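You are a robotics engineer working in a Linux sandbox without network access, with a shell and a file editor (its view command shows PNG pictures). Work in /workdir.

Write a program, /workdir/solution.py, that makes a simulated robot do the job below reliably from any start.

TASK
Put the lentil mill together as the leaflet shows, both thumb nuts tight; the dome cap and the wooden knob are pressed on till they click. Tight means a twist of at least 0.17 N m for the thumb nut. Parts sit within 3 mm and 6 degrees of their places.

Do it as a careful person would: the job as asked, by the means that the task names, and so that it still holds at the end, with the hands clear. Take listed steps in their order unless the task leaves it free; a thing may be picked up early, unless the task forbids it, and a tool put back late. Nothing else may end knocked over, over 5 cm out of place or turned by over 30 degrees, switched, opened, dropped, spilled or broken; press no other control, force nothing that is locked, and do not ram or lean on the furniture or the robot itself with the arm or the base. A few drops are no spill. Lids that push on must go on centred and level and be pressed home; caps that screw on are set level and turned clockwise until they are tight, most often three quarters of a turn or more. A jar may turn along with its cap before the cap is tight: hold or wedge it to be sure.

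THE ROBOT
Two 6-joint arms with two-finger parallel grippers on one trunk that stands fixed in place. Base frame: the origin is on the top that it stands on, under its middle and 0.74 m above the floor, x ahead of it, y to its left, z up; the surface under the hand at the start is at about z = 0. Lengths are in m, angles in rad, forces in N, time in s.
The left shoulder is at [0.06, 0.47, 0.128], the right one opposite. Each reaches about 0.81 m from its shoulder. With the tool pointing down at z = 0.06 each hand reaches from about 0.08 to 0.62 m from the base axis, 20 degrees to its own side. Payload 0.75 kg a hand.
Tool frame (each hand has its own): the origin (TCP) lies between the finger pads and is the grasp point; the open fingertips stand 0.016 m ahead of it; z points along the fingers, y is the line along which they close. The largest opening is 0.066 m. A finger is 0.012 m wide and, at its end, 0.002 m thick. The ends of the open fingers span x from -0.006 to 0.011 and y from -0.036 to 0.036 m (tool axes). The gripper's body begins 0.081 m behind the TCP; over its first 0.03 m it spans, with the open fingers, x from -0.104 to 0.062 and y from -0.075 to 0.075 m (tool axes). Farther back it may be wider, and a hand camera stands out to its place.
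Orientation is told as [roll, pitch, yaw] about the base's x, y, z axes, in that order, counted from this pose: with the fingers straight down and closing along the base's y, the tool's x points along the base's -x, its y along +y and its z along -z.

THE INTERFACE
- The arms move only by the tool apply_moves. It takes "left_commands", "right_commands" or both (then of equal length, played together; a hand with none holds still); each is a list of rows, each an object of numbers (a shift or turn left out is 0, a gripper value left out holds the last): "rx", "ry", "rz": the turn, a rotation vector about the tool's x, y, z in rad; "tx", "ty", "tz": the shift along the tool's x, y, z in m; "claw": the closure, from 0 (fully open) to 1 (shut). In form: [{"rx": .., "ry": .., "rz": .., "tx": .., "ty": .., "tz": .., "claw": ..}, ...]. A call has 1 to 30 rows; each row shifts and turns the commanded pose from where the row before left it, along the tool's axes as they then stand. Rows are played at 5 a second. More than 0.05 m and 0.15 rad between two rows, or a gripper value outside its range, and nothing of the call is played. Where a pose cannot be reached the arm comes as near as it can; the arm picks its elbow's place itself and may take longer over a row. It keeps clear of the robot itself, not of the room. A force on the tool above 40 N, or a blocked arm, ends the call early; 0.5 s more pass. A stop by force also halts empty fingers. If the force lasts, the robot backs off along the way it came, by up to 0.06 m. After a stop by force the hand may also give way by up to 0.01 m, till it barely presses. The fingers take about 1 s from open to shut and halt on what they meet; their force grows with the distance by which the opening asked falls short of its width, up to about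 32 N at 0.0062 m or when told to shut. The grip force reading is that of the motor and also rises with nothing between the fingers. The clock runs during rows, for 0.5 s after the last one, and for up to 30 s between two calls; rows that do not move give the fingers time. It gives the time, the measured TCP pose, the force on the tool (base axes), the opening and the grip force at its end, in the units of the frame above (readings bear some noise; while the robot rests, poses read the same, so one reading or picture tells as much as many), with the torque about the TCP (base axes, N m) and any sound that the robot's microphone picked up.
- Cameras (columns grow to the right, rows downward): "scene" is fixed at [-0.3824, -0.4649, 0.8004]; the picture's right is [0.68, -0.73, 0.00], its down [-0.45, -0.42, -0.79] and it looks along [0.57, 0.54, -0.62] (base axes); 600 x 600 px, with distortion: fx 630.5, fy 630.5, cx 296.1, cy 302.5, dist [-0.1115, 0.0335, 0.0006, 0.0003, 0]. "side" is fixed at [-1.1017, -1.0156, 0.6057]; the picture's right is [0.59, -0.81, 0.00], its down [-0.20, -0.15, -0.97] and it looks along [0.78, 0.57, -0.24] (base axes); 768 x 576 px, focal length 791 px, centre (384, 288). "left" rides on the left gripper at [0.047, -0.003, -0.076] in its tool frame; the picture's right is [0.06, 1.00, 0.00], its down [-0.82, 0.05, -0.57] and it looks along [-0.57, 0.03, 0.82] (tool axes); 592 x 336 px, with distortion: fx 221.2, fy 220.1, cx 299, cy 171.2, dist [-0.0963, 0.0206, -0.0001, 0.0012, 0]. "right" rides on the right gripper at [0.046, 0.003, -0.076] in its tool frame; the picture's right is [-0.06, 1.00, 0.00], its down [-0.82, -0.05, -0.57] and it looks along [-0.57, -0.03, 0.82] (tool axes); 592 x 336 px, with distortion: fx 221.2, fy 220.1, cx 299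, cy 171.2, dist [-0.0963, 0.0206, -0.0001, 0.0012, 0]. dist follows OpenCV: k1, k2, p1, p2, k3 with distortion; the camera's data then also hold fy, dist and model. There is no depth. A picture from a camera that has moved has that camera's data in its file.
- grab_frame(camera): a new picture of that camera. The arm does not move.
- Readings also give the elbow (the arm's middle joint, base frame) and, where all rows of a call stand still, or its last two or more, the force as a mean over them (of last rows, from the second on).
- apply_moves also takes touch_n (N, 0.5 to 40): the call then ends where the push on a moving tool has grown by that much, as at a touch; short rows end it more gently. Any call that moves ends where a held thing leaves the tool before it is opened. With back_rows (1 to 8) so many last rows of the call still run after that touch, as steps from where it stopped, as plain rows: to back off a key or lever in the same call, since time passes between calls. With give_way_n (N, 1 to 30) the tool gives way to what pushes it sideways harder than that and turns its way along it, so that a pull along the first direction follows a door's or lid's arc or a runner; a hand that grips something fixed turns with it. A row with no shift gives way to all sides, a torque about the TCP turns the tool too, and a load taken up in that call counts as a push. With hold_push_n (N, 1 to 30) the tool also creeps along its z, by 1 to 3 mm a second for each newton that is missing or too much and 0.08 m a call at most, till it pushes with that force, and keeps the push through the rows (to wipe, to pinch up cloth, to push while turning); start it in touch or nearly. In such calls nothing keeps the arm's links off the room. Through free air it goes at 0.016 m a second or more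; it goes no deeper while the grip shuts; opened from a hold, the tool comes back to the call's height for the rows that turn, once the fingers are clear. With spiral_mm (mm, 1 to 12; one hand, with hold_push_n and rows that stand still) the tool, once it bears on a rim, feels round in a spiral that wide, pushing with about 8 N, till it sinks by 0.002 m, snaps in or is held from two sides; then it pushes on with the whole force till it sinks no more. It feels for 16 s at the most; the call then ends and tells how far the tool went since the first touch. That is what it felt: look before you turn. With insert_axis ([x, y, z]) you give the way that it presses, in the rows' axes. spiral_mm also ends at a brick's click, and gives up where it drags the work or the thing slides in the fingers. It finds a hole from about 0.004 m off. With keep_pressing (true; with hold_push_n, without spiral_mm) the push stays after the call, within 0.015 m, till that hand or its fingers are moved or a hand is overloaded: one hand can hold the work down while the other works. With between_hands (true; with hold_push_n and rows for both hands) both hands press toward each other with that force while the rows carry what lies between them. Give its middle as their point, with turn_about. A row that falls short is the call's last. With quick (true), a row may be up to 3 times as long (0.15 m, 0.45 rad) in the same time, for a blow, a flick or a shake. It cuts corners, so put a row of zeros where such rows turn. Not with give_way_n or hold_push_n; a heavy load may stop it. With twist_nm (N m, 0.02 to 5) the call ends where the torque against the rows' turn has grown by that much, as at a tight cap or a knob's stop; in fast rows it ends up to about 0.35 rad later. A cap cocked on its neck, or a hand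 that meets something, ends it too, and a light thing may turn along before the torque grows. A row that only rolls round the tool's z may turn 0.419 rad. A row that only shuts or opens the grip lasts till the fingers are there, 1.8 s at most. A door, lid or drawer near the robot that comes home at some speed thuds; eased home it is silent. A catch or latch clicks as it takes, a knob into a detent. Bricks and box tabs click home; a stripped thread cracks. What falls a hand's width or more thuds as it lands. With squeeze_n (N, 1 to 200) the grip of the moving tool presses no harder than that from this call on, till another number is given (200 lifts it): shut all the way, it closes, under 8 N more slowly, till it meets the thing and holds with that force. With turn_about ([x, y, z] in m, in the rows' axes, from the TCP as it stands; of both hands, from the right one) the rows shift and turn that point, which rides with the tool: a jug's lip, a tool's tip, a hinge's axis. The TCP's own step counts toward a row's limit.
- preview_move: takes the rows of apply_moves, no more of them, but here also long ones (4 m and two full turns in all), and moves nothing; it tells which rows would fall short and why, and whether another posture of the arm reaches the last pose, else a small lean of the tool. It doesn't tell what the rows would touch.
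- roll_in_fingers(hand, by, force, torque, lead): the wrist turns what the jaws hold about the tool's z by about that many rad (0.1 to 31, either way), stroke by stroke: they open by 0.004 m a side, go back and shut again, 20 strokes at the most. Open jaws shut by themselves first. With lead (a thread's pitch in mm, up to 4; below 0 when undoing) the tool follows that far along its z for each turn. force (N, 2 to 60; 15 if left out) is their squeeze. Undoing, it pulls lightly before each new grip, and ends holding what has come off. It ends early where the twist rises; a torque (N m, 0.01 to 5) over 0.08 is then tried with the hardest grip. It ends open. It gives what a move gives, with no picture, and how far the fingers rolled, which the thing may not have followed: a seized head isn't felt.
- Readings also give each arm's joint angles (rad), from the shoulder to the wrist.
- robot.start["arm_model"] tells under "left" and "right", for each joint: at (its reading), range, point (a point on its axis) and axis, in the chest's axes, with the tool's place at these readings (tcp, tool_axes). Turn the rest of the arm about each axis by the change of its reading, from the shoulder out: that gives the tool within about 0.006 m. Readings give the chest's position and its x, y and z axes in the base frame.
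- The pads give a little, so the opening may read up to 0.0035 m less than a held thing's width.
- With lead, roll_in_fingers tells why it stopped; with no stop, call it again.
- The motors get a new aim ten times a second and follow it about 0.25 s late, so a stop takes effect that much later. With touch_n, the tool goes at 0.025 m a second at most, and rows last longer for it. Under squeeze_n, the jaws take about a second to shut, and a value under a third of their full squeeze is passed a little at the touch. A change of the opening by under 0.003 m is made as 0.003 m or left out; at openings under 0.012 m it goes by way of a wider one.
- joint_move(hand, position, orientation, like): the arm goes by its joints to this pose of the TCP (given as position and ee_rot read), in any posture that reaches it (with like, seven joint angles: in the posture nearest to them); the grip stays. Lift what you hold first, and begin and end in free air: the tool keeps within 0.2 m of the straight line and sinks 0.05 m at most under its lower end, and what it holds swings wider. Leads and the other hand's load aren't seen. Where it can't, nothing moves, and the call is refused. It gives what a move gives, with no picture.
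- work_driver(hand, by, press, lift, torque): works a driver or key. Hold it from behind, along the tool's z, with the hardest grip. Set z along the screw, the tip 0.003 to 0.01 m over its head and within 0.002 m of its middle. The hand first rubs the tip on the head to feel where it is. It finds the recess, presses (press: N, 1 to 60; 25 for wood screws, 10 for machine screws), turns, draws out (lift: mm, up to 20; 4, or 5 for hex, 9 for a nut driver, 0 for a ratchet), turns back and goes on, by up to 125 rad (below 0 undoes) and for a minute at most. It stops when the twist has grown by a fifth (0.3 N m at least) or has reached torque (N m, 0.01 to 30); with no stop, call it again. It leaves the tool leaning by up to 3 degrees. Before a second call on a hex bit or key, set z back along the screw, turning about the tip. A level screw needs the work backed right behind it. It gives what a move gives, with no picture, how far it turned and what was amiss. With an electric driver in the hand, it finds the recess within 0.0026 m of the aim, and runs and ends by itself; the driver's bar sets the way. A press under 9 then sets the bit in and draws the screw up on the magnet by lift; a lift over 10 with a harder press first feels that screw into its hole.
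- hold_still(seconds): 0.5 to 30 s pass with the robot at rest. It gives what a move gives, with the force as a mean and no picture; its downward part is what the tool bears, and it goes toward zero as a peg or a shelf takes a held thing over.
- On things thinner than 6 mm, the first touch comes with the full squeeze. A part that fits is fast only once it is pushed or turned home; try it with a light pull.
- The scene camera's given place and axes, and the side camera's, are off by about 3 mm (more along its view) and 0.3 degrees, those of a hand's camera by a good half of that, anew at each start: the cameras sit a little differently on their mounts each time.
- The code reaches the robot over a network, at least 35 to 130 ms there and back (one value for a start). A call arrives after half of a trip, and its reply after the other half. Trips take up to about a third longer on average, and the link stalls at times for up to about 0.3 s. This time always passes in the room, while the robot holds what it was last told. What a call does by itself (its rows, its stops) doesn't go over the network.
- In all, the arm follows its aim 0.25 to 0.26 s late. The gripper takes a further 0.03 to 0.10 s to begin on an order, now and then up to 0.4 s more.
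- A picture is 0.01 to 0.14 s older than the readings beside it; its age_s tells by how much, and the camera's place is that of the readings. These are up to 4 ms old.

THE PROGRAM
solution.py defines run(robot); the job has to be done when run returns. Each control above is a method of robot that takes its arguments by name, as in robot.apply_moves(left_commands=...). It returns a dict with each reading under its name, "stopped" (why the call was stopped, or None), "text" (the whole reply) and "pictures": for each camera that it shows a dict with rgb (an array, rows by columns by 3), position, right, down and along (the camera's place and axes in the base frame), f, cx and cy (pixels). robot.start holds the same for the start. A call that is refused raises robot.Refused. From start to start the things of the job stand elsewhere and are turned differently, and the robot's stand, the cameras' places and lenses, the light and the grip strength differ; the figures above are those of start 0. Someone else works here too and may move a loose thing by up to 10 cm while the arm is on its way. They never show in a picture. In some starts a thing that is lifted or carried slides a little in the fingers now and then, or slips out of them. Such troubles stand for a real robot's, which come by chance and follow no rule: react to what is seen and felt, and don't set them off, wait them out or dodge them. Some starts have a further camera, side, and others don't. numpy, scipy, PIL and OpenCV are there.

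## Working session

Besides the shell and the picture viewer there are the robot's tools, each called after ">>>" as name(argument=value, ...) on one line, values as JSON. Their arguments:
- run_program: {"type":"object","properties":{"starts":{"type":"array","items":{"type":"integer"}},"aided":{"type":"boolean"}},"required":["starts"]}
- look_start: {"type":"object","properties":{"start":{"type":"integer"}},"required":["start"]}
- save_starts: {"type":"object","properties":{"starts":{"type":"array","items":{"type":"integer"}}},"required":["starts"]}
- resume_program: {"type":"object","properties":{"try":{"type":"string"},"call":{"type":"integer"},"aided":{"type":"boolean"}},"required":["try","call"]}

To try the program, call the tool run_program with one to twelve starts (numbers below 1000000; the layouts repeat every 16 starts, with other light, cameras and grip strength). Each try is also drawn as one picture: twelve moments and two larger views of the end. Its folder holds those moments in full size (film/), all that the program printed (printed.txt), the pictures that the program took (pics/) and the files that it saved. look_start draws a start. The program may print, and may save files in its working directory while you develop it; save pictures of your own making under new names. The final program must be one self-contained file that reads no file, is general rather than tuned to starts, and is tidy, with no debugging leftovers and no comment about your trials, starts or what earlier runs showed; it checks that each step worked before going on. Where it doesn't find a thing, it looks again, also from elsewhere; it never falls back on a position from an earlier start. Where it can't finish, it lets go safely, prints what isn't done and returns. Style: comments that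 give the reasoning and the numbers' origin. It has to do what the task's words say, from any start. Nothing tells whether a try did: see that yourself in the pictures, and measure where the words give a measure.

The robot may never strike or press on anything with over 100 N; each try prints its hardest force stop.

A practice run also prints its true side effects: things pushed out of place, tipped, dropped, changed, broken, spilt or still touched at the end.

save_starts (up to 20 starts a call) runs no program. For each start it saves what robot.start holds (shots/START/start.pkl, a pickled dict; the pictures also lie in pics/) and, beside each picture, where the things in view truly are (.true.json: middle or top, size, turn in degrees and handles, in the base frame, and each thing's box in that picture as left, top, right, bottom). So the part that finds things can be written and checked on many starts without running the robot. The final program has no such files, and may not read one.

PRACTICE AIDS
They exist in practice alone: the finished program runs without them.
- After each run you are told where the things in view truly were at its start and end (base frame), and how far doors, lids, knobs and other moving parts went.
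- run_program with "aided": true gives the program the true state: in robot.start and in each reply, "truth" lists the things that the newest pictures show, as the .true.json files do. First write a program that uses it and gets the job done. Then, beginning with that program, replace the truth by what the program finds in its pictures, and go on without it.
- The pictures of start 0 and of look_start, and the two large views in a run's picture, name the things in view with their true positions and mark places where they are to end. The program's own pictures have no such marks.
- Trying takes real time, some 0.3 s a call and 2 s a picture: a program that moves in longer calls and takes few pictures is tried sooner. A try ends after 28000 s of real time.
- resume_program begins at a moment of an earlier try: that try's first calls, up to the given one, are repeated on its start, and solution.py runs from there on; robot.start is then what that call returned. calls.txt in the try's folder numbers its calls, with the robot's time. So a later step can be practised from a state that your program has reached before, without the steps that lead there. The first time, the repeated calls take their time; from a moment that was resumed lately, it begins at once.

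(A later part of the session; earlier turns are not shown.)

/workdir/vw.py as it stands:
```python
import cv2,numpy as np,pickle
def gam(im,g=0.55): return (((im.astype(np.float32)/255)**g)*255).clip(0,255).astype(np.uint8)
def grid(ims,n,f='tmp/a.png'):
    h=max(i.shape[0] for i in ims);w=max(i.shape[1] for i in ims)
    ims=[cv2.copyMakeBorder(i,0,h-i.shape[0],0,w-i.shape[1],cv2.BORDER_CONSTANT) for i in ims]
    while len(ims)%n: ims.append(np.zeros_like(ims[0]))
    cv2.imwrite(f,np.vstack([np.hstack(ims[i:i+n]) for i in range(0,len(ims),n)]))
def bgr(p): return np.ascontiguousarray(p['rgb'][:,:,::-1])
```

```bash
cd /workdir && cat src/a_geom.py src/b_models.py src/c_vision.py
```

```text
import numpy as np
import cv2
from scipy.optimize import linear_sum_assignment
from scipy.spatial.transform import Rotation

MM = 0.001
UP = np.array([0.0, 0.0, 1.0])


# ----------------------------------------------------------------------------
# Poses: 4 x 4 matrices, lengths in m
# ----------------------------------------------------------------------------

def turn(vector):
    return cv2.Rodrigues(np.asarray(vector, float).reshape(3, 1))[0]


def turn_vector(R):
    return Rotation.from_matrix(R).as_rotvec()


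def frame(position=(0, 0, 0), R=None, yaw=0.0):
    T = np.eye(4)
    T[:3, :3] = turn([0, 0, yaw]) if R is None else R
    T[:3, 3] = position
    return T


def inverse(T):
    return frame(-T[:3, :3].T @ T[:3, 3], T[:3, :3].T)


def apply(T, points):
    return np.asarray(points) @ T[:3, :3].T + T[:3, 3]


def nudge(T, step):
    """T shifted by step[:3] and turned about its own origin by step[3:], in the parent's axes."""
    return frame(T[:3, 3] + step[:3], turn(step[3:6]) @ T[:3, :3])


def gap(A, B):
    """The step for which nudge(B, step) is A."""
    return np.r_[A[:3, 3] - B[:3, 3], turn_vector(A[:3, :3] @ B[:3, :3].T)]


def yaw_of(T):
    return np.arctan2(T[1, 0] - T[0, 1], T[0, 0] + T[1, 1])


def lean_of(T):
    return np.arccos(np.clip(T[2, 2], -1, 1))


def wrap(angle, period=2 * np.pi):
    return (angle + period / 2) % period - period / 2


def unit(v):
    v = np.asarray(v, float)
    return v / (np.linalg.norm(v, axis=-1, keepdims=True) + 1e-12)


# ----------------------------------------------------------------------------
# Shapes: each gives points on its visible edges and tells what it hides.
# They are written in mm and kept in m.
# ----------------------------------------------------------------------------

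def line_points(a, b, pitch):
    a, b = np.array(a, float), np.array(b, float)
    n = max(1, int(np.linalg.norm(b - a) / pitch + 0.37))
    s = (np.arange(n)[:, None] + 0.5) / n
    return (a + s * (b - a)) * MM, np.tile(unit(b - a), (n, 1))


class Wire:
    """Edges that hide nothing: the rim of a hole, a label."""

    def __init__(self, points, closed=True, pitch=1.5):
        ends = list(points[1:]) + ([points[0]] if closed else [])
        pieces = [line_points(a, b, pitch) for a, b in zip(points, ends)]
        self.points, self.tangents = (np.vstack(x) for x in zip(*pieces))

    def edges(self, eye):
        return self.points, self.tangents

    def hides(self, points, eye):
        return np.zeros(len(points), bool)


class Block(Wire):
    """A box from corner low to corner high.

    skip names faces (as '-z') whose edges do not show. What lies within bore
    of the z axis stands in a well, and is not hidden by the box.
    """

    def __init__(self, low, high, pitch=3.0, skip=(), bore=0.0):
        self.low, self.high, self.bore = np.array(low) * MM, np.array(high) * MM, bore * MM
        pieces = []
        for k in range(3):
            i, j = (k + 1) % 3, (k + 2) % 3
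            for si, sj in ((0, 0), (0, 1), (1, 0), (1, 1)):
                if '-+'[si] + 'xyz'[i] in skip or '-+'[sj] + 'xyz'[j] in skip:
                    continue
                a = np.zeros(3)
                a[i], a[j], a[k] = (low, high)[si][i], (low, high)[sj][j], low[k]
                b = a.copy()
                b[k] = high[k]
                pieces.append(line_points(a, b, pitch))
        pieces.append((np.zeros((0, 3)), np.zeros((0, 3))))
        self.points, self.tangents = (np.vstack(x) for x in zip(*pieces))

    def hides(self, points, eye):
        ray = eye - points + 1e-12
        a, b = (self.low + 0.1 * MM - points) / ray, (self.high - 0.1 * MM - points) / ray
        enter, leave = np.minimum(a, b).max(1), np.maximum(a, b).min(1)
        return (leave > np.maximum(enter, 0)) & (enter < 1) & (np.hypot(*points.T[:2]) >= self.bore)


class Lathe:
    """A body of revolution about z from a profile of (radius, z) corners.

    rims lists the corners that show as circles (all, if None). slot cuts away
    |y| < slot. place moves the whole body.
    """

    def __init__(self, profile, rims=None, pitch=1.5, slot=0.0, place=None):
        profile = np.array(profile, float)
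        self.slot, self.place = slot * MM, np.eye(4) if place is None else place
        points, tangents = [np.zeros((0, 3))], [np.zeros((0, 3))]
        for r, z in profile[list(range(len(profile)) if rims is None else rims)]:
            if r > 0:
                n = max(12, 4 * int(np.pi * r / pitch / 2 + 0.37))
                a = (np.arange(n) + 0.5) * 2 * np.pi / n
                ring = np.c_[r * np.cos(a), r * np.sin(a), np.full(n, z)]
                keep = np.abs(ring[:, 1]) >= slot
                points.append(ring[keep] * MM)
                tangents.append(np.c_[-np.sin(a), np.cos(a), 0 * a][keep])
        self.points, self.tangents = np.vstack(points), np.vstack(tangents)
        self.a, self.b = profile[:-1] * MM, profile[1:] * MM
        # Outline points ride on the walls that rise; each has its radius, height and slope.
        walls = [np.zeros((0, 3))]
        for a, b in zip(profile[:-1], profile[1:]):
            if b[1] - a[1] > 0.2:
                n = max(1, int(np.linalg.norm(b - a) / pitch + 0.37))
                s = (np.arange(n)[:, None] + 0.5) / n
                walls.append(np.c_[(a + s * (b - a)) * MM, np.full(n, (b[0] - a[0]) / (b[1] - a[1]))])
        self.walls = np.vstack(walls)

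    def edges(self, eye):
        eye = apply(inverse(self.place), eye)
        r, z, slope = self.walls.T
        cosine = (r + slope * (eye[2] - z)) / (np.hypot(eye[0], eye[1]) + 1e-9)
        points, tangents = [self.points], [self.tangents]
        for side in (-1, 1):
            a = np.arctan2(eye[1], eye[0]) + side * np.arccos(np.clip(cosine, -1, 1))
            # A wall seen from within its cone has no outline: such points go onto the axis with no tangent.
            real = (np.abs(cosine) < 1)[:, None]
            points.append(np.c_[r * np.cos(a), r * np.sin(a), z] * np.where(real, 1, [0, 0, 1]))
            tangents.append(unit(np.c_[slope * np.cos(a), slope * np.sin(a), 1 + 0 * a]) * real)
        return apply(self.place, np.vstack(points)), np.vstack(tangents) @ self.place[:3, :3].T

    def hides(self, points, eye):
        back = inverse(self.place)
        points = apply(back, points)
        ray = unit(apply(back, eye) - points)
        x, y, z = points.T[:, :, None]
        dx, dy, dz = ray.T[:, :, None]
        (r0, z0), (r1, z1) = self.a.T, self.b.T
        flat = np.abs(z1 - z0) < 1e-7
        slope = (r1 - r0) / np.where(flat, 1, z1 - z0)
        radius = r0 + slope * (z - z0)
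        A = dx * dx + dy * dy - (slope * dz) ** 2 + 1e-12
        B = x * dx + y * dy - radius * slope * dz
        square = B * B - A * (x * x + y * y - radius * radius)
        root = np.sqrt(np.maximum(square, 0))
        hidden = np.zeros(len(points), bool)
        for s in ((-B - root) / A, (-B + root) / A):
            s = np.where(flat, (z0 - z) / (dz + 1e-12), s)
            rr, zz = np.hypot(x + s * dx, y + s * dy), z + s * dz
            on = np.where(flat, (rr - r0) * (rr - r1) < 0, (square > 0) & ((zz - z0) * (zz - z1) < 0))
            hidden |= (on & (s > 0.4 * MM) & (np.abs(y + s * dy) >= self.slot)).any(1)
        return hidden


class Model:
    """A rigid thing made of shapes."""

    def __init__(self, *shapes):
        self.shapes = shapes

    def edges(self, eye):
        return tuple(np.vstack(x) for x in zip(*(s.edges(eye) for s in self.shapes)))

    def hides(self, points, eye):
        hidden = np.zeros(len(points), bool)
        for shape in self.shapes:
            hidden[~hidden] = shape.hides(points[~hidden], eye)
        return hidden


def square(half, z):
    return [(half, half, z), (-half, half, z), (-half, -half, z), (half, -half, z)]

# ----------------------------------------------------------------------------
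# The mill and its parts (mm). Each frame has z up from the thing's foot. The
# mill's x runs from the drawer's side to the back, its y along the two studs.
# ----------------------------------------------------------------------------

DECK = 65.0     # top of the wooden body
STUD_Y = 70.0   # studs to either side of the spindle
POST_TOP = DECK + 20


def mill_model():
    shapes = [
        Block((-52, -85, 8), (52, 85, DECK), skip=('-z',), bore=20),
        Block((-62, -97, 0), (62, 97, 8), skip=('+z',), pitch=6),
        Lathe([(42, DECK), (17.8, DECK), (17.8, DECK - 20)], rims=[0, 1], pitch=2.5),
        Lathe([(33, DECK), (33, DECK + 8), (26.05, DECK + 8), (26.05, DECK)], rims=[1, 2], slot=5, pitch=2.5),
        Lathe([(9, DECK - 10), (5.3, DECK - 10)]),
        Wire([(-52.3, y, DECK + z) for y, z in ((22.2, -16.5), (22.2, -4), (-22.2, -4), (-22.2, -16.5))], pitch=2.5),
        Wire([(-52, y, z) for y, z in ((31, 8), (31, DECK - 24.3), (-31, DECK - 24.3), (-31, 8))], False, 2.5)]
    for side in (-1, 1):
        shapes.append(Lathe([(10.9, DECK), (8.85, DECK + 4), (8.9, POST_TOP), (3, POST_TOP), (3, DECK + 34.8),
                             (0, DECK + 34.8)], rims=[0, 2, 4], place=frame((0, side * STUD_Y * MM, 0))))
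        shapes += [Wire([(end * 32.6, side * 5, DECK + 8), (end * 25.6, side * 5, DECK + 8)], False)
                   for end in (-1, 1)]
    return Model(*shapes)


MILL = mill_model()

# ----------------------------------------------------------------------------
# Pictures, and fitting a model's edges to them
# ----------------------------------------------------------------------------

# Two convex hulls (blade, knuckle) that cover a finger as its camera sees it:
# mm in the tool's frame, y counted outward from the finger's inner face.
FINGER_HULLS = ([(8, -0.5, 17), (-4, 0.5, 13.6), (-26.6, 6.9, -59.7), (14.5, 3, -55), (18, 32, -44), (-14, 35, -58)],
                [(24, 8, -44), (25.4, 32, -45), (-2, 51, -51), (8, 34, -72), (-15, 10, -66)])


class Shot:
    """One picture. pose is the camera's believed pose in the base frame."""

    def __init__(self, picture):
        self.rgb = picture['rgb']
        self.image = cv2.GaussianBlur(self.rgb.astype(np.float32), (0, 0), 0.6)
        self.focal = np.array([picture['f'], picture.get('fy', picture['f'])], float)
        self.centre = np.array([picture['cx'], picture['cy']], float)
        self.dist = np.array(picture.get('dist', np.zeros(5)), float)
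        u, _, v = np.linalg.svd(np.array([picture['right'], picture['down'], picture['along']], float).T)
        self.pose = frame(picture['position'], u @ v)
        self.free = np.ones(self.rgb.shape[:2], bool)
        self.fields = {}

    def project(self, points):
        """Pixels of points given in the camera's frame."""
        depth = np.maximum(points[..., 2], 0.01)
        x, y = points[..., 0] / depth, points[..., 1] / depth
        k1, k2, p1, p2 = self.dist[:4]
        r2 = x * x + y * y
        k = 1 + np.minimum(r2, 4) * (k1 + k2 * np.minimum(r2, 4))
        return np.stack([x * k + 2 * p1 * x * y + p2 * (r2 + 2 * x * x),
                         y * k + 2 * p2 * x * y + p1 * (r2 + 2 * y * y)], -1) * self.focal + self.centre

    def shows(self, pixels, margin=3):
        height, width = self.free.shape
        u, v = pixels[..., 0], pixels[..., 1]
        inside = (u > margin) & (u < width - 1 - margin) & (v > margin) & (v < height - 1 - margin)
        return inside & self.free[np.clip(v + 0.5, 0, height - 1).astype(int),
                                  np.clip(u + 0.5, 0, width - 1).astype(int)]

    def mask_fingers(self, tool, opening):
        """Marks what the fingers cover; tool is the tool's pose in the camera's frame."""
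        covered = np.zeros(self.free.shape, np.uint8)
        s = np.linspace(0, 1, 5)[:, None, None]
        for side in (-1, 1):
            for hull in FINGER_HULLS:
                corners = np.array(hull) * [MM, side * MM, MM] + [0, side * opening / 2, 0]
                i, j = np.triu_indices(len(corners), 1)
                pixels = self.project(apply(tool, (corners[i] * s + corners[j] * (1 - s)).reshape(-1, 3)))
                cv2.fillConvexPoly(covered, cv2.convexHull(np.round(pixels).astype(np.int32)), 1)
        self.free = cv2.dilate(covered, np.ones((5, 5), np.uint8)) == 0

    def directions(self, blur):
        """Edge strength (0 to 1) times the cosine and sine of twice the edge normal's angle."""
        if blur not in self.fields:
            gx, gy = (cv2.Sobel(self.image, cv2.CV_32F, *d, scale=0.125) for d in ((1, 0), (0, 1)))
            xx, yy, xy = (gx * gx).sum(2), (gy * gy).sum(2), (gx * gy).sum(2)
            floor = (2.5 + 0.045 * np.linalg.norm(self.image, axis=2)) ** 2
            field = np.dstack([xx - yy, 2 * xy]) * (self.free / (xx + yy + floor))[..., None]
            self.fields[blur] = cv2.GaussianBlur(field.astype(np.float32), (0, 0), blur)
        return self.fields[blur]

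    def sample(self, pixels):
        pixels = pixels.astype(np.float32)
        return cv2.remap(self.image, pixels[..., 0], pixels[..., 1], cv2.INTER_LINEAR,
                         borderMode=cv2.BORDER_REPLICATE)


class Outline:
    """The edge points of a model that a shot should show, with the model at pose in the camera's frame."""

    def __init__(self, shot, model, pose, others=()):
        self.shot = shot
        eye = inverse(pose)[:3, 3]
        points, tangents = model.edges(eye)
        seen = apply(pose, points)
        pixels = shot.project(seen)
        along = shot.project(seen + tangents @ pose[:3, :3].T * 0.1 * MM) - pixels
        full = 0.1 * MM * shot.focal[0] / np.maximum(seen[:, 2], 0.01)
        keep = (seen[:, 2] > 0.02) & shot.shows(pixels) & (np.linalg.norm(along, axis=1) > 0.2 * full)
        keep[keep] = ~model.hides(points[keep], eye)
        for other, place in others:
            back = inverse(place)
            keep[keep] = ~other.hides(apply(back, seen[keep]), back[:3, 3])
        self.index = np.flatnonzero(keep)
        self.points, self.pixels = points[keep], pixels[keep]
        self.along = unit(along[keep])
        self.normals = self.along[:, ::-1] * [1, -1]

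    def measure(self, reach):
        """Steps in brightness or colour across each edge point, within reach px: offsets and strengths."""
        s = np.arange(-reach - 1.0, reach + 1.01, 0.5)
        line = self.pixels[:, None] + s[:, None] * self.normals[:, None]
        profile = sum(self.shot.sample(line + k * self.along[:, None]) for k in (-1.2, 0, 1.2)) / 3
        step = np.linalg.norm(profile[:, 2:] - profile[:, :-2], axis=2)
        a, b, c = step[:, :-2], step[:, 1:-1], step[:, 2:]
        peak = (b > a) & (b >= c) & self.shot.shows(line[:, 2:-2], 1)
        offsets = s[2:-2] + 0.25 * (a - c) / np.minimum(a - 2 * b + c, -1e-6) * peak
        # Grain and wood figure both grow with brightness, so a step counts relative to it.
        strength = b / (2.5 + 0.045 * np.linalg.norm(profile[:, 2:-2], axis=2)) * peak
        return offsets, strength

    def match(self, reach):
        """For each point the likeliest edge: its offset in px and a weight from 0 to 1."""
        offsets, strength = self.measure(reach)
        trust = strength ** 2 / (strength ** 2 + 1.0)
        best = (trust * np.exp(-1.0 * (offsets / reach) ** 2)).argmax(1)
        rows = np.arange(len(best))
        return offsets[rows, best], trust[rows, best]

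    def slide(self, reach, blur=0.8):
        """How well the points lie on like-directed edges, for every shift of up to reach px."""
        field = cv2.copyMakeBorder(self.shot.directions(blur), reach, reach, reach, reach, cv2.BORDER_CONSTANT)
        nx, ny = self.normals.T
        wanted = np.c_[nx * nx - ny * ny, 2 * nx * ny].astype(np.float32)
        cells = np.round(self.pixels).astype(int)
        low, high = cells.min(0), cells.max(0) + 1
        stencil = np.zeros((high[1] - low[1], high[0] - low[0], 2), np.float32)
        np.add.at(stencil, (cells[:, 1] - low[1], cells[:, 0] - low[0]), wanted)
        patch = field[low[1]:high[1] + 2 * reach, low[0]:high[0] + 2 * reach]
        return cv2.matchTemplate(patch, stencil, cv2.TM_CCORR) / len(cells)


def pose_rows(outline, pose):
    """How far each edge point moves across its edge (px) with nudge(pose, step)."""
    arms = outline.points @ pose[:3, :3].T
    seen = arms + pose[:3, 3]
    base = outline.shot.project(seen)
    shift = np.stack([((outline.shot.project(seen + 1e-5 * e) - base) * outline.normals).sum(1)
                      for e in np.eye(3)], 1) / 1e-5
    return np.hstack([shift, np.cross(arms, shift)])


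def belief(shot, shift, spin, axes=None):
    """Prior information for a pose in the camera's frame, from its spread along the base's (or other) axes."""
    spread = np.r_[np.broadcast_to(shift, 3), np.broadcast_to(spin, 3)]
    B = np.kron(np.eye(2), shot.pose[:3, :3] if axes is None else axes)
    return B.T @ np.diag(spread ** -2.0) @ B


class Sight:
    """A model fitted to a shot, starting from pose (camera's frame) and drawn toward prior by info.

    score is the share of the expected edges that the picture bears out.
    """

    def __init__(self, shot, model, pose, info, prior=None, others=(), reaches=(4, 3, 2, 2)):
        prior = pose if prior is None else prior
        self.shot, self.model, self.score, self.count = shot, model, 0.0, 0
        self.pose, self.info, self.pull = pose, np.zeros((6, 6)), np.zeros(6)
        for reach in reaches:
            outline = Outline(shot, model, self.pose, others)
            if len(outline.points) < 12:
                self.score = 0.0
                return
            offsets, trust = outline.match(reach)
            J, step = pose_rows(outline, self.pose), np.zeros(6)
            # Edges scatter by 0.25 px, but neighbours err alike: each counts as good to 1 px only.
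            for width in (reach, reach / 2, reach / 3):
                weight = trust / (1 + ((offsets - J @ step) / width) ** 2) ** 2
                self.info = J.T @ (J * weight[:, None])
                step = np.linalg.solve(self.info + info, J.T @ (weight * offsets) - info @ gap(self.pose, prior))
            self.pose = nudge(self.pose, step)
            left = offsets - J @ step
            self.pull = J.T @ (weight * left)
            self.score, self.count = float(np.mean(trust * np.exp(-(left / 0.7) ** 2))), len(left)

    @property
    def place(self):
        return self.shot.pose @ self.pose


def seek(shot, model, guesses, info, reach, others=(), tries=2):
    """Slides each guess (base frame) over the shot by up to reach px, and fits the best few."""
    found = []
    for guess in guesses:
        pose = inverse(shot.pose) @ guess
        outline = Outline(shot, model, pose, others)
        if len(outline.points) >= 12:
            scores = outline.slide(reach)
            row, column = np.unravel_index(scores.argmax(), scores.shape)
            found.append((scores[row, column], outline, pose, np.array([column, row]) - reach))
    sights = []
    for _, outline, pose, shift in sorted(found, key=lambda f: -f[0])[:tries]:
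        J = pose_rows(outline, pose)
        step = np.linalg.solve(J.T @ J + info, J.T @ (outline.normals @ shift))
        sights.append(Sight(shot, model, nudge(pose, step), info, pose, others))
    return max(sights, key=lambda s: s.score, default=None)
```

```bash
cd /workdir && cat src/d_kin.py src/e_rig.py src/f_arm.py dev.py
```

```text
# ----------------------------------------------------------------------------
# Arm kinematics
# ----------------------------------------------------------------------------

HAND_DOWN = np.diag([-1.0, 1.0, -1.0])
JOINTS = [0, 1, 3, 4, 5, 6]  # the readings list a seventh, fixed joint


def hand_axes(yaw=0.0, pitch=0.0, roll=0.0):
    return Rotation.from_euler('xyz', [roll, pitch, yaw]).as_matrix() @ HAND_DOWN


class Chain:
    """Forward and inverse kinematics from the robot's own arm model."""

    def __init__(self, start, side):
        model = start['arm_model'][side]
        chest = frame(start['chest position'], np.array(start['chest axes'], float).T)
        self.at = np.array(model['at'], float)[JOINTS]
        self.range = np.array(model['range'], float)[JOINTS]
        self.axes = unit(np.array(model['axis'], float)[JOINTS]) @ chest[:3, :3].T
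        self.pivots = apply(chest, np.array(model['point'], float)[JOINTS])
        u, _, v = np.linalg.svd(np.array(model['tool_axes'], float).T)
        self.tool = chest @ frame(model['tcp'], u @ v)
        self.shoulder = self.pivots[1]

    def links(self, q):
        """The tool's pose, and each joint's axis and pivot."""
        R, p = np.eye(3), np.zeros(3)
        axes, pivots = np.empty((6, 3)), np.empty((6, 3))
        for i in range(6):
            axes[i], pivots[i] = R @ self.axes[i], R @ self.pivots[i] + p
            R = R @ turn(self.axes[i] * (q[i] - self.at[i]))
            p = pivots[i] - R @ self.pivots[i]
        return frame(p, R) @ self.tool, axes, pivots

    def forward(self, q):
        return self.links(q)[0]

    def jacobian(self, q):
        T, axes, pivots = self.links(q)
        return T, np.vstack([np.cross(axes, T[:3, 3] - pivots).T, axes.T])

    def solve(self, goal, q):
        """Joint angles near q for the pose goal, or None."""
        q = np.array(q, float)
        for _ in range(40):
            T, J = self.jacobian(q)
            error = gap(goal, T)
            if np.abs(error).max() < 2e-6:
                return q
            step = np.linalg.solve(J.T @ J + 1e-6 * np.eye(6), J.T @ error)
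            q += step * min(1.0, 0.4 / np.abs(step).max())
        return None


def read_pose(reply, side):
    roll, pitch, yaw = reply[side + '_ee_rot']
    return frame(reply[side + '_position'], hand_axes(yaw, pitch, roll))


def read_joints(reply, side):
    return np.array(reply[side + '_joint angles'], float)[JOINTS]

# ----------------------------------------------------------------------------
# Calibration: the mill is screwed down, so it serves as the yardstick for the
# joints' zero errors, their sag and the seat of each hand's camera.
# ----------------------------------------------------------------------------

SIDES = ('left', 'right')


class Rig:
    """True poses from joint readings, and the mill's pose, refined with each sight of the mill."""

    # Per arm: 6 zero errors (told as 2 to 6 degrees in all), sag of shoulder, elbow
    # and wrist (rad per N m), the camera's shift and turn. Then the mill's x, y, z, yaw.
    ARM_SPREAD = np.r_[np.radians([1.5, 1, 1, 3, 1.5, 3]), 0.001, 0.002, 0.01, [2 * MM] * 3, np.radians([0.2] * 3)]
    SPREAD = np.r_[ARM_SPREAD, ARM_SPREAD, 0.02, 0.02, 0.003, 0.1]

    def __init__(self, start):
        self.chains = {side: Chain(start, side) for side in SIDES}
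        self.mounts = {side: inverse(self.chains[side].tool) @ Shot(start['pictures'][side]).pose for side in SIDES}
        self.x = np.zeros(len(self.SPREAD))
        self.mill_guess = None
        self.sights = []

    def errors(self, side):
        return self.x[15 * SIDES.index(side):][:15]

    @property
    def mill(self):
        return nudge(self.mill_guess, np.r_[self.x[30:33], 0, 0, self.x[33]])

    def sag_rows(self, side, q):
        """Each joint's turn per unit of the three sags, under the weights of a light arm's links."""
        T, axes, pivots = self.chains[side].links(q)
        centres = [(pivots[1] + pivots[2]) / 2, (pivots[2] + pivots[4]) / 2, 0.6 * pivots[4] + 0.4 * T[:3, 3]]
        rows = np.zeros((6, 3))
        for joint, link in ((1, 0), (2, 1), (3, 2), (4, 2)):
            lever = (np.array(centres[link:]) - pivots[joint]).sum(0)
            rows[joint, link] = 7.0 * (lever[0] * axes[joint][1] - lever[1] * axes[joint][0])
        return rows

    def offsets(self, side, q):
        errors = self.errors(side)
        return errors[:6] + self.sag_rows(side, q) @ errors[6:9]

    def tool(self, side, q):
        return self.chains[side].forward(q + self.offsets(side, q))

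    def mount(self, side):
        return nudge(self.mounts[side], self.errors(side)[9:])

    def joints_for(self, side, goal, near):
        """The readings at which the tool truly is at goal, or None."""
        q = self.chains[side].solve(goal, near + self.offsets(side, near))
        return None if q is None else q - self.offsets(side, q - self.errors(side)[:6])

    def place(self, shot):
        """Gives a hand camera's shot its true pose by the present calibration."""
        shot.tool = self.tool(shot.side, shot.q)
        shot.pose = shot.tool @ self.mount(shot.side)
        shot.mask_fingers(inverse(self.mount(shot.side)), shot.opening)

    def learn(self, sight):
        shot = sight.shot
        # A single posture strays from the model by about 0.15 mm and 0.05 degrees.
        stray = np.diag(np.r_[[0.15 * MM] * 3, np.radians([0.05] * 3)] ** 2)
        info = np.linalg.solve(np.eye(6) + sight.info @ stray, sight.info)
        self.sights.append((shot.side, shot.q, self.sag_rows(shot.side, shot.q), sight.pose, info))
        for rounds in range(4 if len(self.sights) < 12 else 2):
            H, g = np.diag(self.SPREAD ** -2.0), -self.x / self.SPREAD ** 2
            for side, q, sag, seen, info in self.sights:
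                miss, J = self.compare(side, q, sag, seen)
                weight = 1 / (1 + miss @ info @ miss / 30) if rounds else 1 / (1 + miss @ info @ miss / 30) ** 0.5
                H += weight * J.T @ info @ J
                g += weight * J.T @ info @ miss
            self.x += np.linalg.solve(H, g)

    def compare(self, side, q, sag, seen):
        """The mill as seen less the mill as expected (camera's frame), and how the latter moves with x."""
        errors, mill = self.errors(side), self.mill
        tool, axes, pivots = self.chains[side].links(q + errors[:6] + sag @ errors[6:9])
        camera = tool @ self.mount(side)
        origin, R = mill[:3, 3], tool[:3, :3]
        joints = np.vstack([np.cross(axes, origin - pivots).T, axes.T])
        J = np.zeros((6, len(self.x)))
        J[:, 15 * SIDES.index(side):][:, :15] = -np.hstack([
            joints, joints @ sag, np.vstack([R, 0 * R]), np.vstack([np.cross(R.T, origin - camera[:3, 3]).T, R])])
        J[[0, 1, 2, 5], [30, 31, 32, 33]] = 1
        return gap(seen, inverse(camera) @ mill), np.kron(np.eye(2), camera[:3, :3].T) @ J

# ----------------------------------------------------------------------------
# Moving an arm
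# ----------------------------------------------------------------------------

class Trouble(Exception):
    """A step did not go as it should."""


FULL_OPENING = 0.066
# The joints stick until their aim lies this far (rad) to either side of them,
BAND = np.array([4.5, 12.0, 7.0, 3.0, 3.0, 5.0]) * 1e-3
# counted from this offset, which makes up for the arm's droop.
DROOP = np.array([0.0, -9.0, 5.0, 0.0, -3.0, 0.0]) * 1e-3


class Arm:
    """One arm. Goals are true poses; aim is the commanded pose, in the terms of the readings."""

    def __init__(self, robot, side, rig):
        self.robot, self.side, self.rig, self.chain = robot, side, rig, rig.chains[side]
        self.aim = self.chain.tool
        self.aim_known = True
        self.note(robot.start)
        self.aim_q = self.q

    def note(self, reply):
        self.reply = reply
        joints = read_joints(reply, self.side)
        q = self.chain.solve(read_pose(reply, self.side), joints)
        self.q = q if q is not None and np.abs(q - joints).max() < 0.02 else joints
        self.opening = reply[self.side + '_opening']
        self.force = np.array(reply.get(self.side + '_mean force', reply[self.side + '_wrist_force']), float)

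    @property
    def pose(self):
        return self.rig.tool(self.side, self.q)

    def joints_for(self, goal, near=None):
        """Readings for a true pose, elbow up and wrist not flipped, or None if out of reach."""
        if near is None:
            away = goal[:3, 3] - 0.2 * goal[:3, 2] - self.chain.shoulder
            bearing = np.arctan2(away[1], away[0])
            near = np.array([bearing * self.chain.axes[0][2], 0.2, 1.5, 0.0, 1.4, 0.0])
            spin = self.chain.jacobian(near)[1][5, 5]
            near[5] = np.sign(spin) * wrap(yaw_of(goal @ frame(R=HAND_DOWN)) - bearing)
        q = self.rig.joints_for(self.side, goal, near)
        low, high = self.chain.range.T
        # The arm is straight at an elbow reading of 0.2; near that it is too weak outward.
        good = q is not None and (q > low + 0.06).all() and (q < high - 0.06).all() and q[2] > 0.5 and q[4] > 0.15
        return q if good else None

    def play(self, path, width=None, **options):
        """Sends the aim through path (joint readings), one row each. Tells whether it got through."""
        for first in range(0, len(path), 30):
            rows = []
            for q in path[first:first + 30]:
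                aim = self.chain.forward(q)
                step = inverse(self.aim) @ aim
                row = dict(zip(('tx', 'ty', 'tz', 'rx', 'ry', 'rz'),
                               map(float, np.r_[step[:3, 3], turn_vector(step[:3, :3])])))
                if width is not None:
                    row['claw'] = float(np.clip(1 - width / FULL_OPENING, 0, 1))
                rows.append(row)
                self.aim, self.aim_q = aim, q
            self.note(self.robot.apply_moves(**{self.side + '_commands': rows}, **options))
            if self.reply['stopped'] or 'out of reach' in self.reply['text']:
                self.lose_aim()
                return False
        return True

    def lose_aim(self):
        """After a call that moved the aim by itself: it lies about where the arm is."""
        self.aim_q = self.q
        self.aim, self.aim_known = self.chain.forward(self.q), False

    def pace(self, path, speed):
        """Rows along a path of joint readings: at most speed (m/s), eased at both ends."""
        path = np.array([self.aim_q] + list(path))
        poses = [self.chain.forward(q) for q in path]
        steps = np.array([gap(b, a) for a, b in zip(poses, poses[1:])])
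        # In rows: 5 a second, each turning 0.13 rad at most (the limit is 0.15).
        length = np.r_[0, np.cumsum(np.maximum(np.linalg.norm(steps[:, :3], axis=1) / (speed / 5),
                                               np.linalg.norm(steps[:, 3:], axis=1) / 0.13) + 1e-9)]
        whole = max(1, int(np.ceil(length[-1])))
        shares = np.cumsum([0.5] + [1.0] * (whole - 1) + [0.35, 0.15] if whole > 1 else [0.7, 0.3])
        return np.array([np.interp(shares / shares[-1] * length[-1], length, column) for column in path.T]).T

    def swing(self, q, speed=0.2, width=None, rest=1):
        """Goes to the readings q in a straight line of the joints."""
        path = np.linspace(self.aim_q, q + DROOP, 12)[1:]
        return self.play(list(self.pace(path, speed)) + [path[-1]] * rest, width)

    def look(self):
        shot = Shot(self.robot.grab_frame(camera=self.side)['pictures'][self.side])
        q = self.chain.solve(shot.pose @ inverse(self.rig.mounts[self.side]), self.q)
        self.q = self.q if q is None else q
        shot.side, shot.q, shot.opening = self.side, self.q, self.opening
        self.rig.place(shot)
        return shot
import glob,pickle,json,sys,time,os
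for f in sorted(glob.glob('/workdir/src/[a-y]_*.py')): exec(compile(open(f).read(),f,'exec'))
from vw import gam,grid
np.set_printoptions(suppress=True,precision=3,linewidth=200)
def draw(shot,outs,k=2,box=None,g=0.55,match=None):
    im=cv2.resize(gam(shot.rgb[:,:,::-1],g),None,fx=k,fy=k,interpolation=cv2.INTER_CUBIC)
    for o in outs:
        col=np.tile([0,255,0],(len(o.pixels),1))
        if match and len(o.pixels):
            d,w=o.match(match);col[(np.abs(d)>0.7)]=[0,0,255];col[w<0.25]=[255,128,0]
        for p,c in zip(o.pixels,col): cv2.circle(im,tuple(np.round(((p+0.5)*k-0.5)*8).astype(int)),6,tuple(map(int,c)),-1,cv2.LINE_AA,3)
    if box is not None:
        cx,cy,w,h=box;x=int(np.clip(cx-w/2,0,shot.rgb.shape[1]-w));y=int(np.clip(cy-h/2,0,shot.rgb.shape[0]-h));im=im[int(y*k):int((y+h)*k),int(x*k):int((x+w)*k)]
    return np.ascontiguousarray(im[::-1,::-1])
def load_shots(run,tags,side=None):
    d=pickle.load(open(f'runs/{run}/log.pkl','rb'));log=d if isinstance(d,list) else d[0];out=[]
    for l in log:
        if l[0] in tags and (side is None or l[1]==side):
            s=Shot(l[3]['pictures'][l[1]]);s.tool=read_pose(l[2],l[1]);s.q=read_joints(l[2],l[1]);s.side=l[1];s.run=run;s.tag=l[0];s.opening=l[2][l[1]+'_opening'];s.reply=l[2];s.cmd=l[4] if len(l)==5 else None
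            s.mask_fingers(inverse(s.pose)@s.tool,s.opening);out.append(s)
    return out
def rel(o,pose,pose2): return ((o.shot.project(apply(pose2,o.points))-o.pixels)*o.normals).sum(1)
def simple_fit(s,M,pose,prior=(0.02,0.1),reaches=(6,4,3,2,2),others=()):
    p0=pose;W=np.diag([1/prior[0]**2]*3+[1/prior[1]**2]*3) if len(prior)==2 else prior
    for reach in reaches:
        o=Outline(s,M,pose,others)
        if len(o.points)<10: return pose,0,o
        d,w=o.match(reach);J=pose_rows(o,pose);x=np.zeros(6);g=gap(pose,p0)
        for sc in (reach,reach/2,reach/4):
            ww=w/(1+((d-J@x)/sc)**2)**2
            x=np.linalg.solve(J.T@(J*ww[:,None])+W,J.T@(ww*d)-W@g)
        pose=nudge(pose,x)
    o=Outline(s,M,pose,others);d,w=o.match(2)
    return pose,float(np.mean(w*np.exp(-(d/0.7)**2))),o
def coarse(s,M,pose,reach=45,rolls=(0,),depths=(1,)):
    best=(-1,pose)
    for r in rolls:
      for k in depths:
        p=nudge(pose,np.r_[pose[:3,3]*(k-1),unit(pose[:3,3])*r]);o=Outline(s,M,p)
        if len(o.points)<10: continue
        m=o.slide(reach,1.2);j,i=np.unravel_index(m.argmax(),m.shape)
        if m[j,i]>best[0]:
            J=pose_rows(o,p)[:,:3];d=o.normals@np.array([i-reach,j-reach]);t=np.linalg.solve(J.T@J+1e9*np.outer(unit(p[:3,3]),unit(p[:3,3])),J.T@d)
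            best=(m[j,i],nudge(p,np.r_[t,0,0,0]))
    return best[1],best[0]
def bundle(shots,poses,build,P,free,reach=2,iters=3,sig=2.0,prior=None):
    """poses: model in camera frame, each free; prior(i)->(pose0,W)"""
    P=dict(P);P0=dict(P)
    for it in range(iters):
        M=build(P);Ms=[build({**P,k:P[k]+1e-3}) for k in free];n=len(free);H=np.eye(n)/sig**2;b=-np.array([P[k]-P0[k] for k in free])/sig**2;keep=[]
        for i,(s,pose) in enumerate(zip(shots,poses)):
            o=Outline(s,M,pose);d,w=o.match(reach);w=w/(1+(d/(reach/3))**2)**2;J=pose_rows(o,pose);eye=inverse(pose)[:3,3];n0=len(M.edges(eye)[0])
            K=np.zeros((len(d),n))
            for j,m in enumerate(Ms):
                e=m.edges(eye)[0]
                if len(e)==n0: K[:,j]=((s.project(apply(pose,e[o.index]))-o.pixels)*o.normals).sum(1)/1e-3
            K[np.abs(K)>30]=0
            p0,W=prior(i) if prior else (pose,np.diag([1e4]*3+[100.]*3))
            A=np.linalg.inv(J.T@(J*w[:,None])+W);B=J.T@(K*w[:,None]);c=J.T@(w*d)-W@gap(pose,p0)
            H+=K.T@(K*w[:,None])-B.T@A@B;b+=K.T@(w*d)-B.T@A@c;keep.append((A,B,c))
        x=np.linalg.solve(H,b)
        for k,v in zip(free,x): P[k]=float(P[k]+v)
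        poses=[nudge(p,A@(c-B@x)) for p,(A,B,c) in zip(poses,keep)]
    return P,poses,dict(zip(free,np.sqrt(np.diag(np.linalg.inv(H)))))
```

>>> run_program(starts=[0,2,5,7,8,12], aided=true)

```text
start 0: the program ran to its end; ended at 274 s after 165 calls; force stops 0; side effects: none; picture: runs/006_start0/film.png
truly, at the start (base frame, m): flour drawer middle [0.232, 0.301, 0.019], turned 39.0 degrees; spindle middle [0.405, -0.025, 0.059], turned -88.0 degrees; cone burr middle [0.136, -0.068, 0.01], turned 87.0 degrees; ring burr middle [0.275, -0.045, 0.01], turned 70.0 degrees; hopper middle [0.475, 0.406, 0.018], turned -176.0 degrees; spacer collar middle [0.122, -0.147, 0.005], turned 171.0 degrees; mill crank middle [0.164, 0.097, 0.013], turned 18.0 degrees; thumb nut middle [0.208, 0.186, 0.008], turned -146.0 degrees; thumb nut middle [0.363, 0.484, 0.008], turned 163.0 degrees; dome cap middle [0.396, -0.205, 0.007], turned -145.0 degrees; wooden knob middle [0.357, -0.094, 0.015], turned -97.0 degrees; mung bean box middle [0.308, -0.441, 0.02], turned -88.0 degrees; red pepper tin middle [0.232, -0.441, 0.02], turned -90.0 degrees; wheat box middle [0.382, -0.441, 0.02], turned -92.0 degrees; brown carton left bottom flap middle [0.258, -0.595, 0.011], turned to 0.0 degrees (shut 90.0, open 0.0); brown carton left wall middle [0.35, -0.595, 0.011], turned to 2.0 degrees (shut 90.0, open 0.0)
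truly, at the end (base frame, m): flour drawer middle [0.232, 0.301, 0.019], turned 39.0 degrees; spindle middle [0.405, -0.025, 0.059], turned -88.0 degrees; cone burr middle [0.136, -0.068, 0.01], turned 87.0 degrees; ring burr middle [0.275, -0.045, 0.01], turned 70.0 degrees; hopper middle [0.473, 0.403, 0.018], turned -170.0 degrees; spacer collar middle [0.122, -0.147, 0.005], turned 171.0 degrees; mill crank middle [0.164, 0.097, 0.013], turned 18.0 degrees; thumb nut middle [0.208, 0.186, 0.008], turned -146.0 degrees; thumb nut middle [0.363, 0.484, 0.008], turned 163.0 degrees; dome cap middle [0.396, -0.205, 0.007], turned -145.0 degrees; wooden knob middle [0.357, -0.094, 0.015], turned -97.0 degrees; mung bean box middle [0.308, -0.441, 0.02], turned -88.0 degrees; red pepper tin middle [0.232, -0.441, 0.02], turned -90.0 degrees; wheat box middle [0.382, -0.441, 0.02], turned -92.0 degrees; brown carton left wall middle [0.35, -0.595, 0.011], turned to 2.0 degrees (shut 90.0, open 0.0); brown carton left bottom flap middle [0.258, -0.595, 0.011], turned to 0.0 degrees (shut 90.0, open 0.0)
truly, parts that move: brown carton left bottom flap turns from 90 (shut) to 0 (open) degrees: 0 at the start, 0 to 0 on the way, 0 at the end; brown carton left wall turns from 90 (shut) to 0 (open) degrees: 2 at the start, 2 to 2 on the way, 2 at the end

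start 2: the program ran to its end; ended at 298 s after 170 calls; force stops 0; side effects: none; picture: runs/006_start2/film.png
truly, at the start (base frame, m): flour drawer middle [0.192, 0.134, 0.019], turned 3.0 degrees; spindle middle [0.377, -0.127, 0.059], turned -111.0 degrees; cone burr middle [0.268, -0.084, 0.01], turned 51.0 degrees; ring burr middle [0.184, 0.007, 0.01], turned -34.0 degrees; hopper middle [0.254, 0.346, 0.018], turned 147.0 degrees; spacer collar middle [0.429, 0.126, 0.005], turned 83.0 degrees; mill crank middle [0.24, -0.241, 0.013], turned 168.0 degrees; thumb nut middle [0.428, 0.193, 0.008], turned -164.0 degrees; thumb nut middle [0.382, 0.242, 0.008], turned -101.0 degrees; dome cap middle [0.271, -0.131, 0.007], turned -1.0 degrees; wooden knob middle [0.395, -0.251, 0.015], turned 77.0 degrees; spindle block middle [0.377, -0.127, 0.009], turned -111.0 degrees; mill leaflet middle [0.591, 0.018, 0.133], turned -98.0 degrees; red tape gun middle [0.364, -0.365, 0.029], turned 0.0 degrees
truly, at the end (base frame, m): flour drawer middle [0.192, 0.134, 0.019], turned 3.0 degrees; spindle middle [0.377, -0.127, 0.059], turned -111.0 degrees; cone burr middle [0.268, -0.084, 0.01], turned 51.0 degrees; ring burr middle [0.184, 0.007, 0.01], turned -34.0 degrees; hopper middle [0.258, 0.347, 0.018], turned 151.0 degrees; spacer collar middle [0.429, 0.126, 0.005], turned 83.0 degrees; mill crank middle [0.24, -0.241, 0.013], turned 168.0 degrees; thumb nut middle [0.428, 0.193, 0.008], turned -164.0 degrees; thumb nut middle [0.382, 0.242, 0.008], turned -101.0 degrees; dome cap middle [0.271, -0.131, 0.007], turned -1.0 degrees; wooden knob middle [0.395, -0.251, 0.015], turned 77.0 degrees; mung bean box middle [0.308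, -0.491, 0.02], turned -88.0 degrees; red pepper tin middle [0.232, -0.491, 0.02], turned -90.0 degrees; wheat box middle [0.382, -0.491, 0.02], turned -92.0 degrees; red tape gun middle [0.364, -0.365, 0.029], turned -1.0 degrees; cress seed box middle [0.456, -0.491, 0.02], turned -94.0 degrees
truly, parts that move: brown carton left bottom flap turns from 90 (shut) to 0 (open) degrees: 0 at the start, 0 to 0 on the way, 0 at the end

start 5: the program ran to its end; ended at 301 s after 174 calls; force stops 0; side effects: none; picture: runs/006_start5/film.png
truly, at the start (base frame, m): flour drawer middle [0.187, 0.189, 0.019], turned -106.0 degrees; spindle middle [0.404, -0.115, 0.059], turned -63.0 degrees; cone burr middle [0.438, 0.117, 0.01], turned 85.0 degrees; ring burr middle [0.097, 0.025, 0.01], turned -84.0 degrees; hopper middle [0.338, 0.375, 0.018], turned -124.0 degrees; spacer collar middle [0.249, -0.02, 0.005], turned 177.0 degrees; mill crank middle [0.293, -0.204, 0.013], turned 92.0 degrees; thumb nut middle [0.288, 0.225, 0.008], turned 163.0 degrees; thumb nut middle [0.195, -0.012, 0.008], turned -151.0 degrees; dome cap middle [0.527, -0.212, 0.007], turned 142.0 degrees; wooden knob middle [0.357, -0.213, 0.015], turned -6.0 degrees; spindle block middle [0.404, -0.115, 0.009], turned -63.0 degrees; red tape gun middle [0.364, -0.365, 0.029], turned 0.0 degrees; mill leaflet middle [0.62, 0.122, 0.133], turned -89.0 degrees; mung bean box middle [0.308, -0.491, 0.02], turned -88.0 degrees; wheat box middle [0.382, -0.491, 0.02], turned -92.0 degrees
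truly, at the end (base frame, m): flour drawer middle [0.187, 0.189, 0.019], turned -106.0 degrees; spindle middle [0.404, -0.115, 0.059], turned -63.0 degrees; cone burr middle [0.438, 0.117, 0.01], turned 85.0 degrees; ring burr middle [0.097, 0.025, 0.01], turned -84.0 degrees; hopper middle [0.338, 0.372, 0.018], turned -122.0 degrees; spacer collar middle [0.249, -0.02, 0.005], turned 177.0 degrees; mill crank middle [0.293, -0.204, 0.013], turned 92.0 degrees; thumb nut middle [0.288, 0.225, 0.008], turned 163.0 degrees; thumb nut middle [0.195, -0.012, 0.008], turned -151.0 degrees; dome cap middle [0.527, -0.212, 0.007], turned 142.0 degrees; wooden knob middle [0.357, -0.213, 0.015], turned -6.0 degrees; mung bean box middle [0.308, -0.491, 0.02], turned -88.0 degrees; red pepper tin middle [0.232, -0.491, 0.02], turned -90.0 degrees; wheat box middle [0.382, -0.491, 0.02], turned -92.0 degrees; red tape gun middle [0.364, -0.365, 0.029], turned 0.0 degrees; cress seed box middle [0.456, -0.491, 0.02], turned -94.0 degrees

start 7: the program ran to its end; ended at 290 s after 172 calls; force stops 0; side effects: none; picture: runs/006_start7/film.png
truly, at the start (base frame, m): flour drawer middle [0.208, 0.161, 0.019], turned -161.0 degrees; spindle middle [0.389, -0.097, 0.059], turned -123.0 degrees; cone burr middle [0.439, 0.088, 0.01], turned -171.0 degrees; ring burr middle [0.205, 0.034, 0.01], turned -83.0 degrees; hopper middle [0.342, 0.331, 0.018], turned -4.0 degrees; spacer collar middle [0.264, -0.253, 0.005], turned -138.0 degrees; mill crank middle [0.382, -0.239, 0.013], turned -29.0 degrees; thumb nut middle [0.324, 0.438, 0.008], turned -154.0 degrees; thumb nut middle [0.396, 0.225, 0.008], turned -39.0 degrees; dome cap middle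 [0.295, -0.113, 0.007], turned -172.0 degrees; wooden knob middle [0.052, -0.12, 0.015], turned -25.0 degrees; spindle block middle [0.389, -0.097, 0.009], turned -123.0 degrees; mill leaflet middle [0.604, 0.087, 0.133], turned -84.0 degrees; red tape gun middle [0.364, -0.365, 0.029], turned 0.0 degrees
truly, at the end (base frame, m): flour drawer middle [0.208, 0.161, 0.019], turned -161.0 degrees; spindle middle [0.389, -0.097, 0.059], turned -123.0 degrees; cone burr middle [0.439, 0.088, 0.01], turned -171.0 degrees; ring burr middle [0.205, 0.034, 0.01], turned -83.0 degrees; hopper middle [0.342, 0.331, 0.018], turned -4.0 degrees; spacer collar middle [0.264, -0.253, 0.005], turned -138.0 degrees; mill crank middle [0.382, -0.239, 0.013], turned -29.0 degrees; thumb nut middle [0.324, 0.438, 0.008], turned -154.0 degrees; thumb nut middle [0.396, 0.225, 0.008], turned -39.0 degrees; dome cap middle [0.295, -0.113, 0.007], turned -172.0 degrees; wooden knob middle [0.052, -0.12, 0.015], turned -25.0 degrees; mung bean box middle [0.308, -0.491, 0.02], turned -88.0 degrees; red pepper tin middle [0.232, -0.491, 0.02], turned -90.0 degrees; wheat box middle [0.382, -0.491, 0.02], turned -92.0 degrees; red tape gun middle [0.364, -0.365, 0.029], turned 0.0 degrees; cress seed box middle [0.456, -0.491, 0.02], turned -94.0 degrees

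start 8: the program ran to its end; ended at 276 s after 157 calls; force stops 0; side effects: none; picture: runs/006_start8/film.png
truly, at the start (base frame, m): flour drawer middle [0.158, 0.227, 0.019], turned -49.0 degrees; spindle middle [0.307, -0.009, 0.059], turned -108.0 degrees; cone burr middle [0.454, 0.055, 0.01], turned -156.0 degrees; ring burr middle [0.449, 0.17, 0.01], turned 155.0 degrees; hopper middle [0.231, 0.397, 0.018], turned -133.0 degrees; spacer collar middle [0.412, -0.138, 0.005], turned -126.0 degrees; mill crank middle [0.207, -0.014, 0.013], turned -5.0 degrees; thumb nut middle [0.37, 0.372, 0.008], turned -115.0 degrees; thumb nut middle [0.478, 0.26, 0.008], turned -65.0 degrees; dome cap middle [0.206, -0.118, 0.007], turned -128.0 degrees; wooden knob middle [0.181, 0.122, 0.015], turned -169.0 degrees; mung bean box middle [0.308, -0.391, 0.02], turned -88.0 degrees; red pepper tin middle [0.232, -0.391, 0.02], turned -90.0 degrees; brown carton left bottom flap middle [0.258, -0.545, 0.011], turned to 0.0 degrees (shut 90.0, open 0.0); wheat box middle [0.382, -0.391, 0.02], turned -92.0 degrees; brown carton left wall middle [0.35, -0.545, 0.011], turned to 2.0 degrees (shut 90.0, open 0.0)
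truly, at the end (base frame, m): flour drawer middle [0.158, 0.227, 0.019], turned -49.0 degrees; spindle middle [0.307, -0.009, 0.059], turned -108.0 degrees; cone burr middle [0.454, 0.055, 0.01], turned -156.0 degrees; ring burr middle [0.449, 0.17, 0.01], turned 155.0 degrees; hopper middle [0.231, 0.397, 0.018], turned -133.0 degrees; spacer collar middle [0.412, -0.138, 0.005], turned -126.0 degrees; mill crank middle [0.207, -0.014, 0.013], turned -5.0 degrees; thumb nut middle [0.37, 0.372, 0.008], turned -115.0 degrees; thumb nut middle [0.478, 0.26, 0.008], turned -65.0 degrees; dome cap middle [0.206, -0.118, 0.007], turned -128.0 degrees; wooden knob middle [0.181, 0.122, 0.015], turned -169.0 degrees; brown carton left bottom flap middle [0.258, -0.545, 0.011], turned to 0.0 degrees (shut 90.0, open 0.0); brown carton left wall middle [0.35, -0.545, 0.011], turned to 2.0 degrees (shut 90.0, open 0.0); mung bean box middle [0.308, -0.391, 0.02], turned -88.0 degrees; red pepper tin middle [0.232, -0.391, 0.02], turned -90.0 degrees; brown carton front bottom flap middle [0.254, -0.585, 0.004], turned to 0.0 degrees (shut 90.0, open 0.0)
truly, parts that move: brown carton left bottom flap turns from 90 (shut) to 0 (open) degrees: 0 at the start, 0 to 0 on the way, 0 at the end; brown carton left wall turns from 90 (shut) to 0 (open) degrees: 2 at the start, 2 to 2 on the way, 2 at the end; brown carton front bottom flap turns from 90 (shut) to 0 (open) degrees: 0 at the start, 0 to 0 on the way, 0 at the end

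start 12: the program ran to its end; ended at 289 s after 175 calls; force stops 0; side effects: none; picture: runs/006_start12/film.png
truly, at the start (base frame, m): flour drawer middle [0.154, 0.159, 0.019], turned -102.0 degrees; spindle middle [0.367, -0.077, 0.059], turned -89.0 degrees; cone burr middle [0.462, -0.251, 0.01], turned -24.0 degrees; ring burr middle [0.352, -0.155, 0.01], turned 4.0 degrees; hopper middle [0.237, 0.38, 0.018], turned 124.0 degrees; spacer collar middle [0.45, -0.159, 0.005], turned 113.0 degrees; mill crank middle [0.262, -0.094, 0.013], turned -52.0 degrees; thumb nut middle [0.235, 0.02, 0.008], turned -88.0 degrees; thumb nut middle [0.471, 0.38, 0.008], turned 80.0 degrees; dome cap middle [0.095, 0.003, 0.007], turned -28.0 degrees; wooden knob middle [0.082, -0.143, 0.015], turned 160.0 degrees; spindle block middle [0.367, -0.077, 0.009], turned -89.0 degrees; mill leaflet middle [0.594, 0.085, 0.133], turned -94.0 degrees; red tape gun middle [0.364, -0.365, 0.029], turned 0.0 degrees
truly, at the end (base frame, m): flour drawer middle [0.152, 0.154, 0.019], turned -98.0 degrees; spindle middle [0.367, -0.077, 0.059], turned -89.0 degrees; cone burr middle [0.462, -0.251, 0.01], turned -24.0 degrees; ring burr middle [0.352, -0.155, 0.01], turned 4.0 degrees; hopper middle [0.237, 0.38, 0.018], turned 124.0 degrees; spacer collar middle [0.45, -0.159, 0.005], turned 113.0 degrees; mill crank middle [0.262, -0.094, 0.013], turned -52.0 degrees; thumb nut middle [0.235, 0.02, 0.008], turned -88.0 degrees; thumb nut middle [0.471, 0.38, 0.008], turned 80.0 degrees; dome cap middle [0.095, 0.003, 0.007], turned -28.0 degrees; wooden knob middle [0.082, -0.143, 0.015], turned 160.0 degrees; mung bean box middle [0.308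, -0.491, 0.02], turned -88.0 degrees; red pepper tin middle [0.232, -0.491, 0.02], turned -90.0 degrees; wheat box middle [0.382, -0.491, 0.02], turned -92.0 degrees; red tape gun middle [0.364, -0.365, 0.029], turned 0.0 degrees; cress seed box middle [0.456, -0.491, 0.02], turned -94.0 degrees
```

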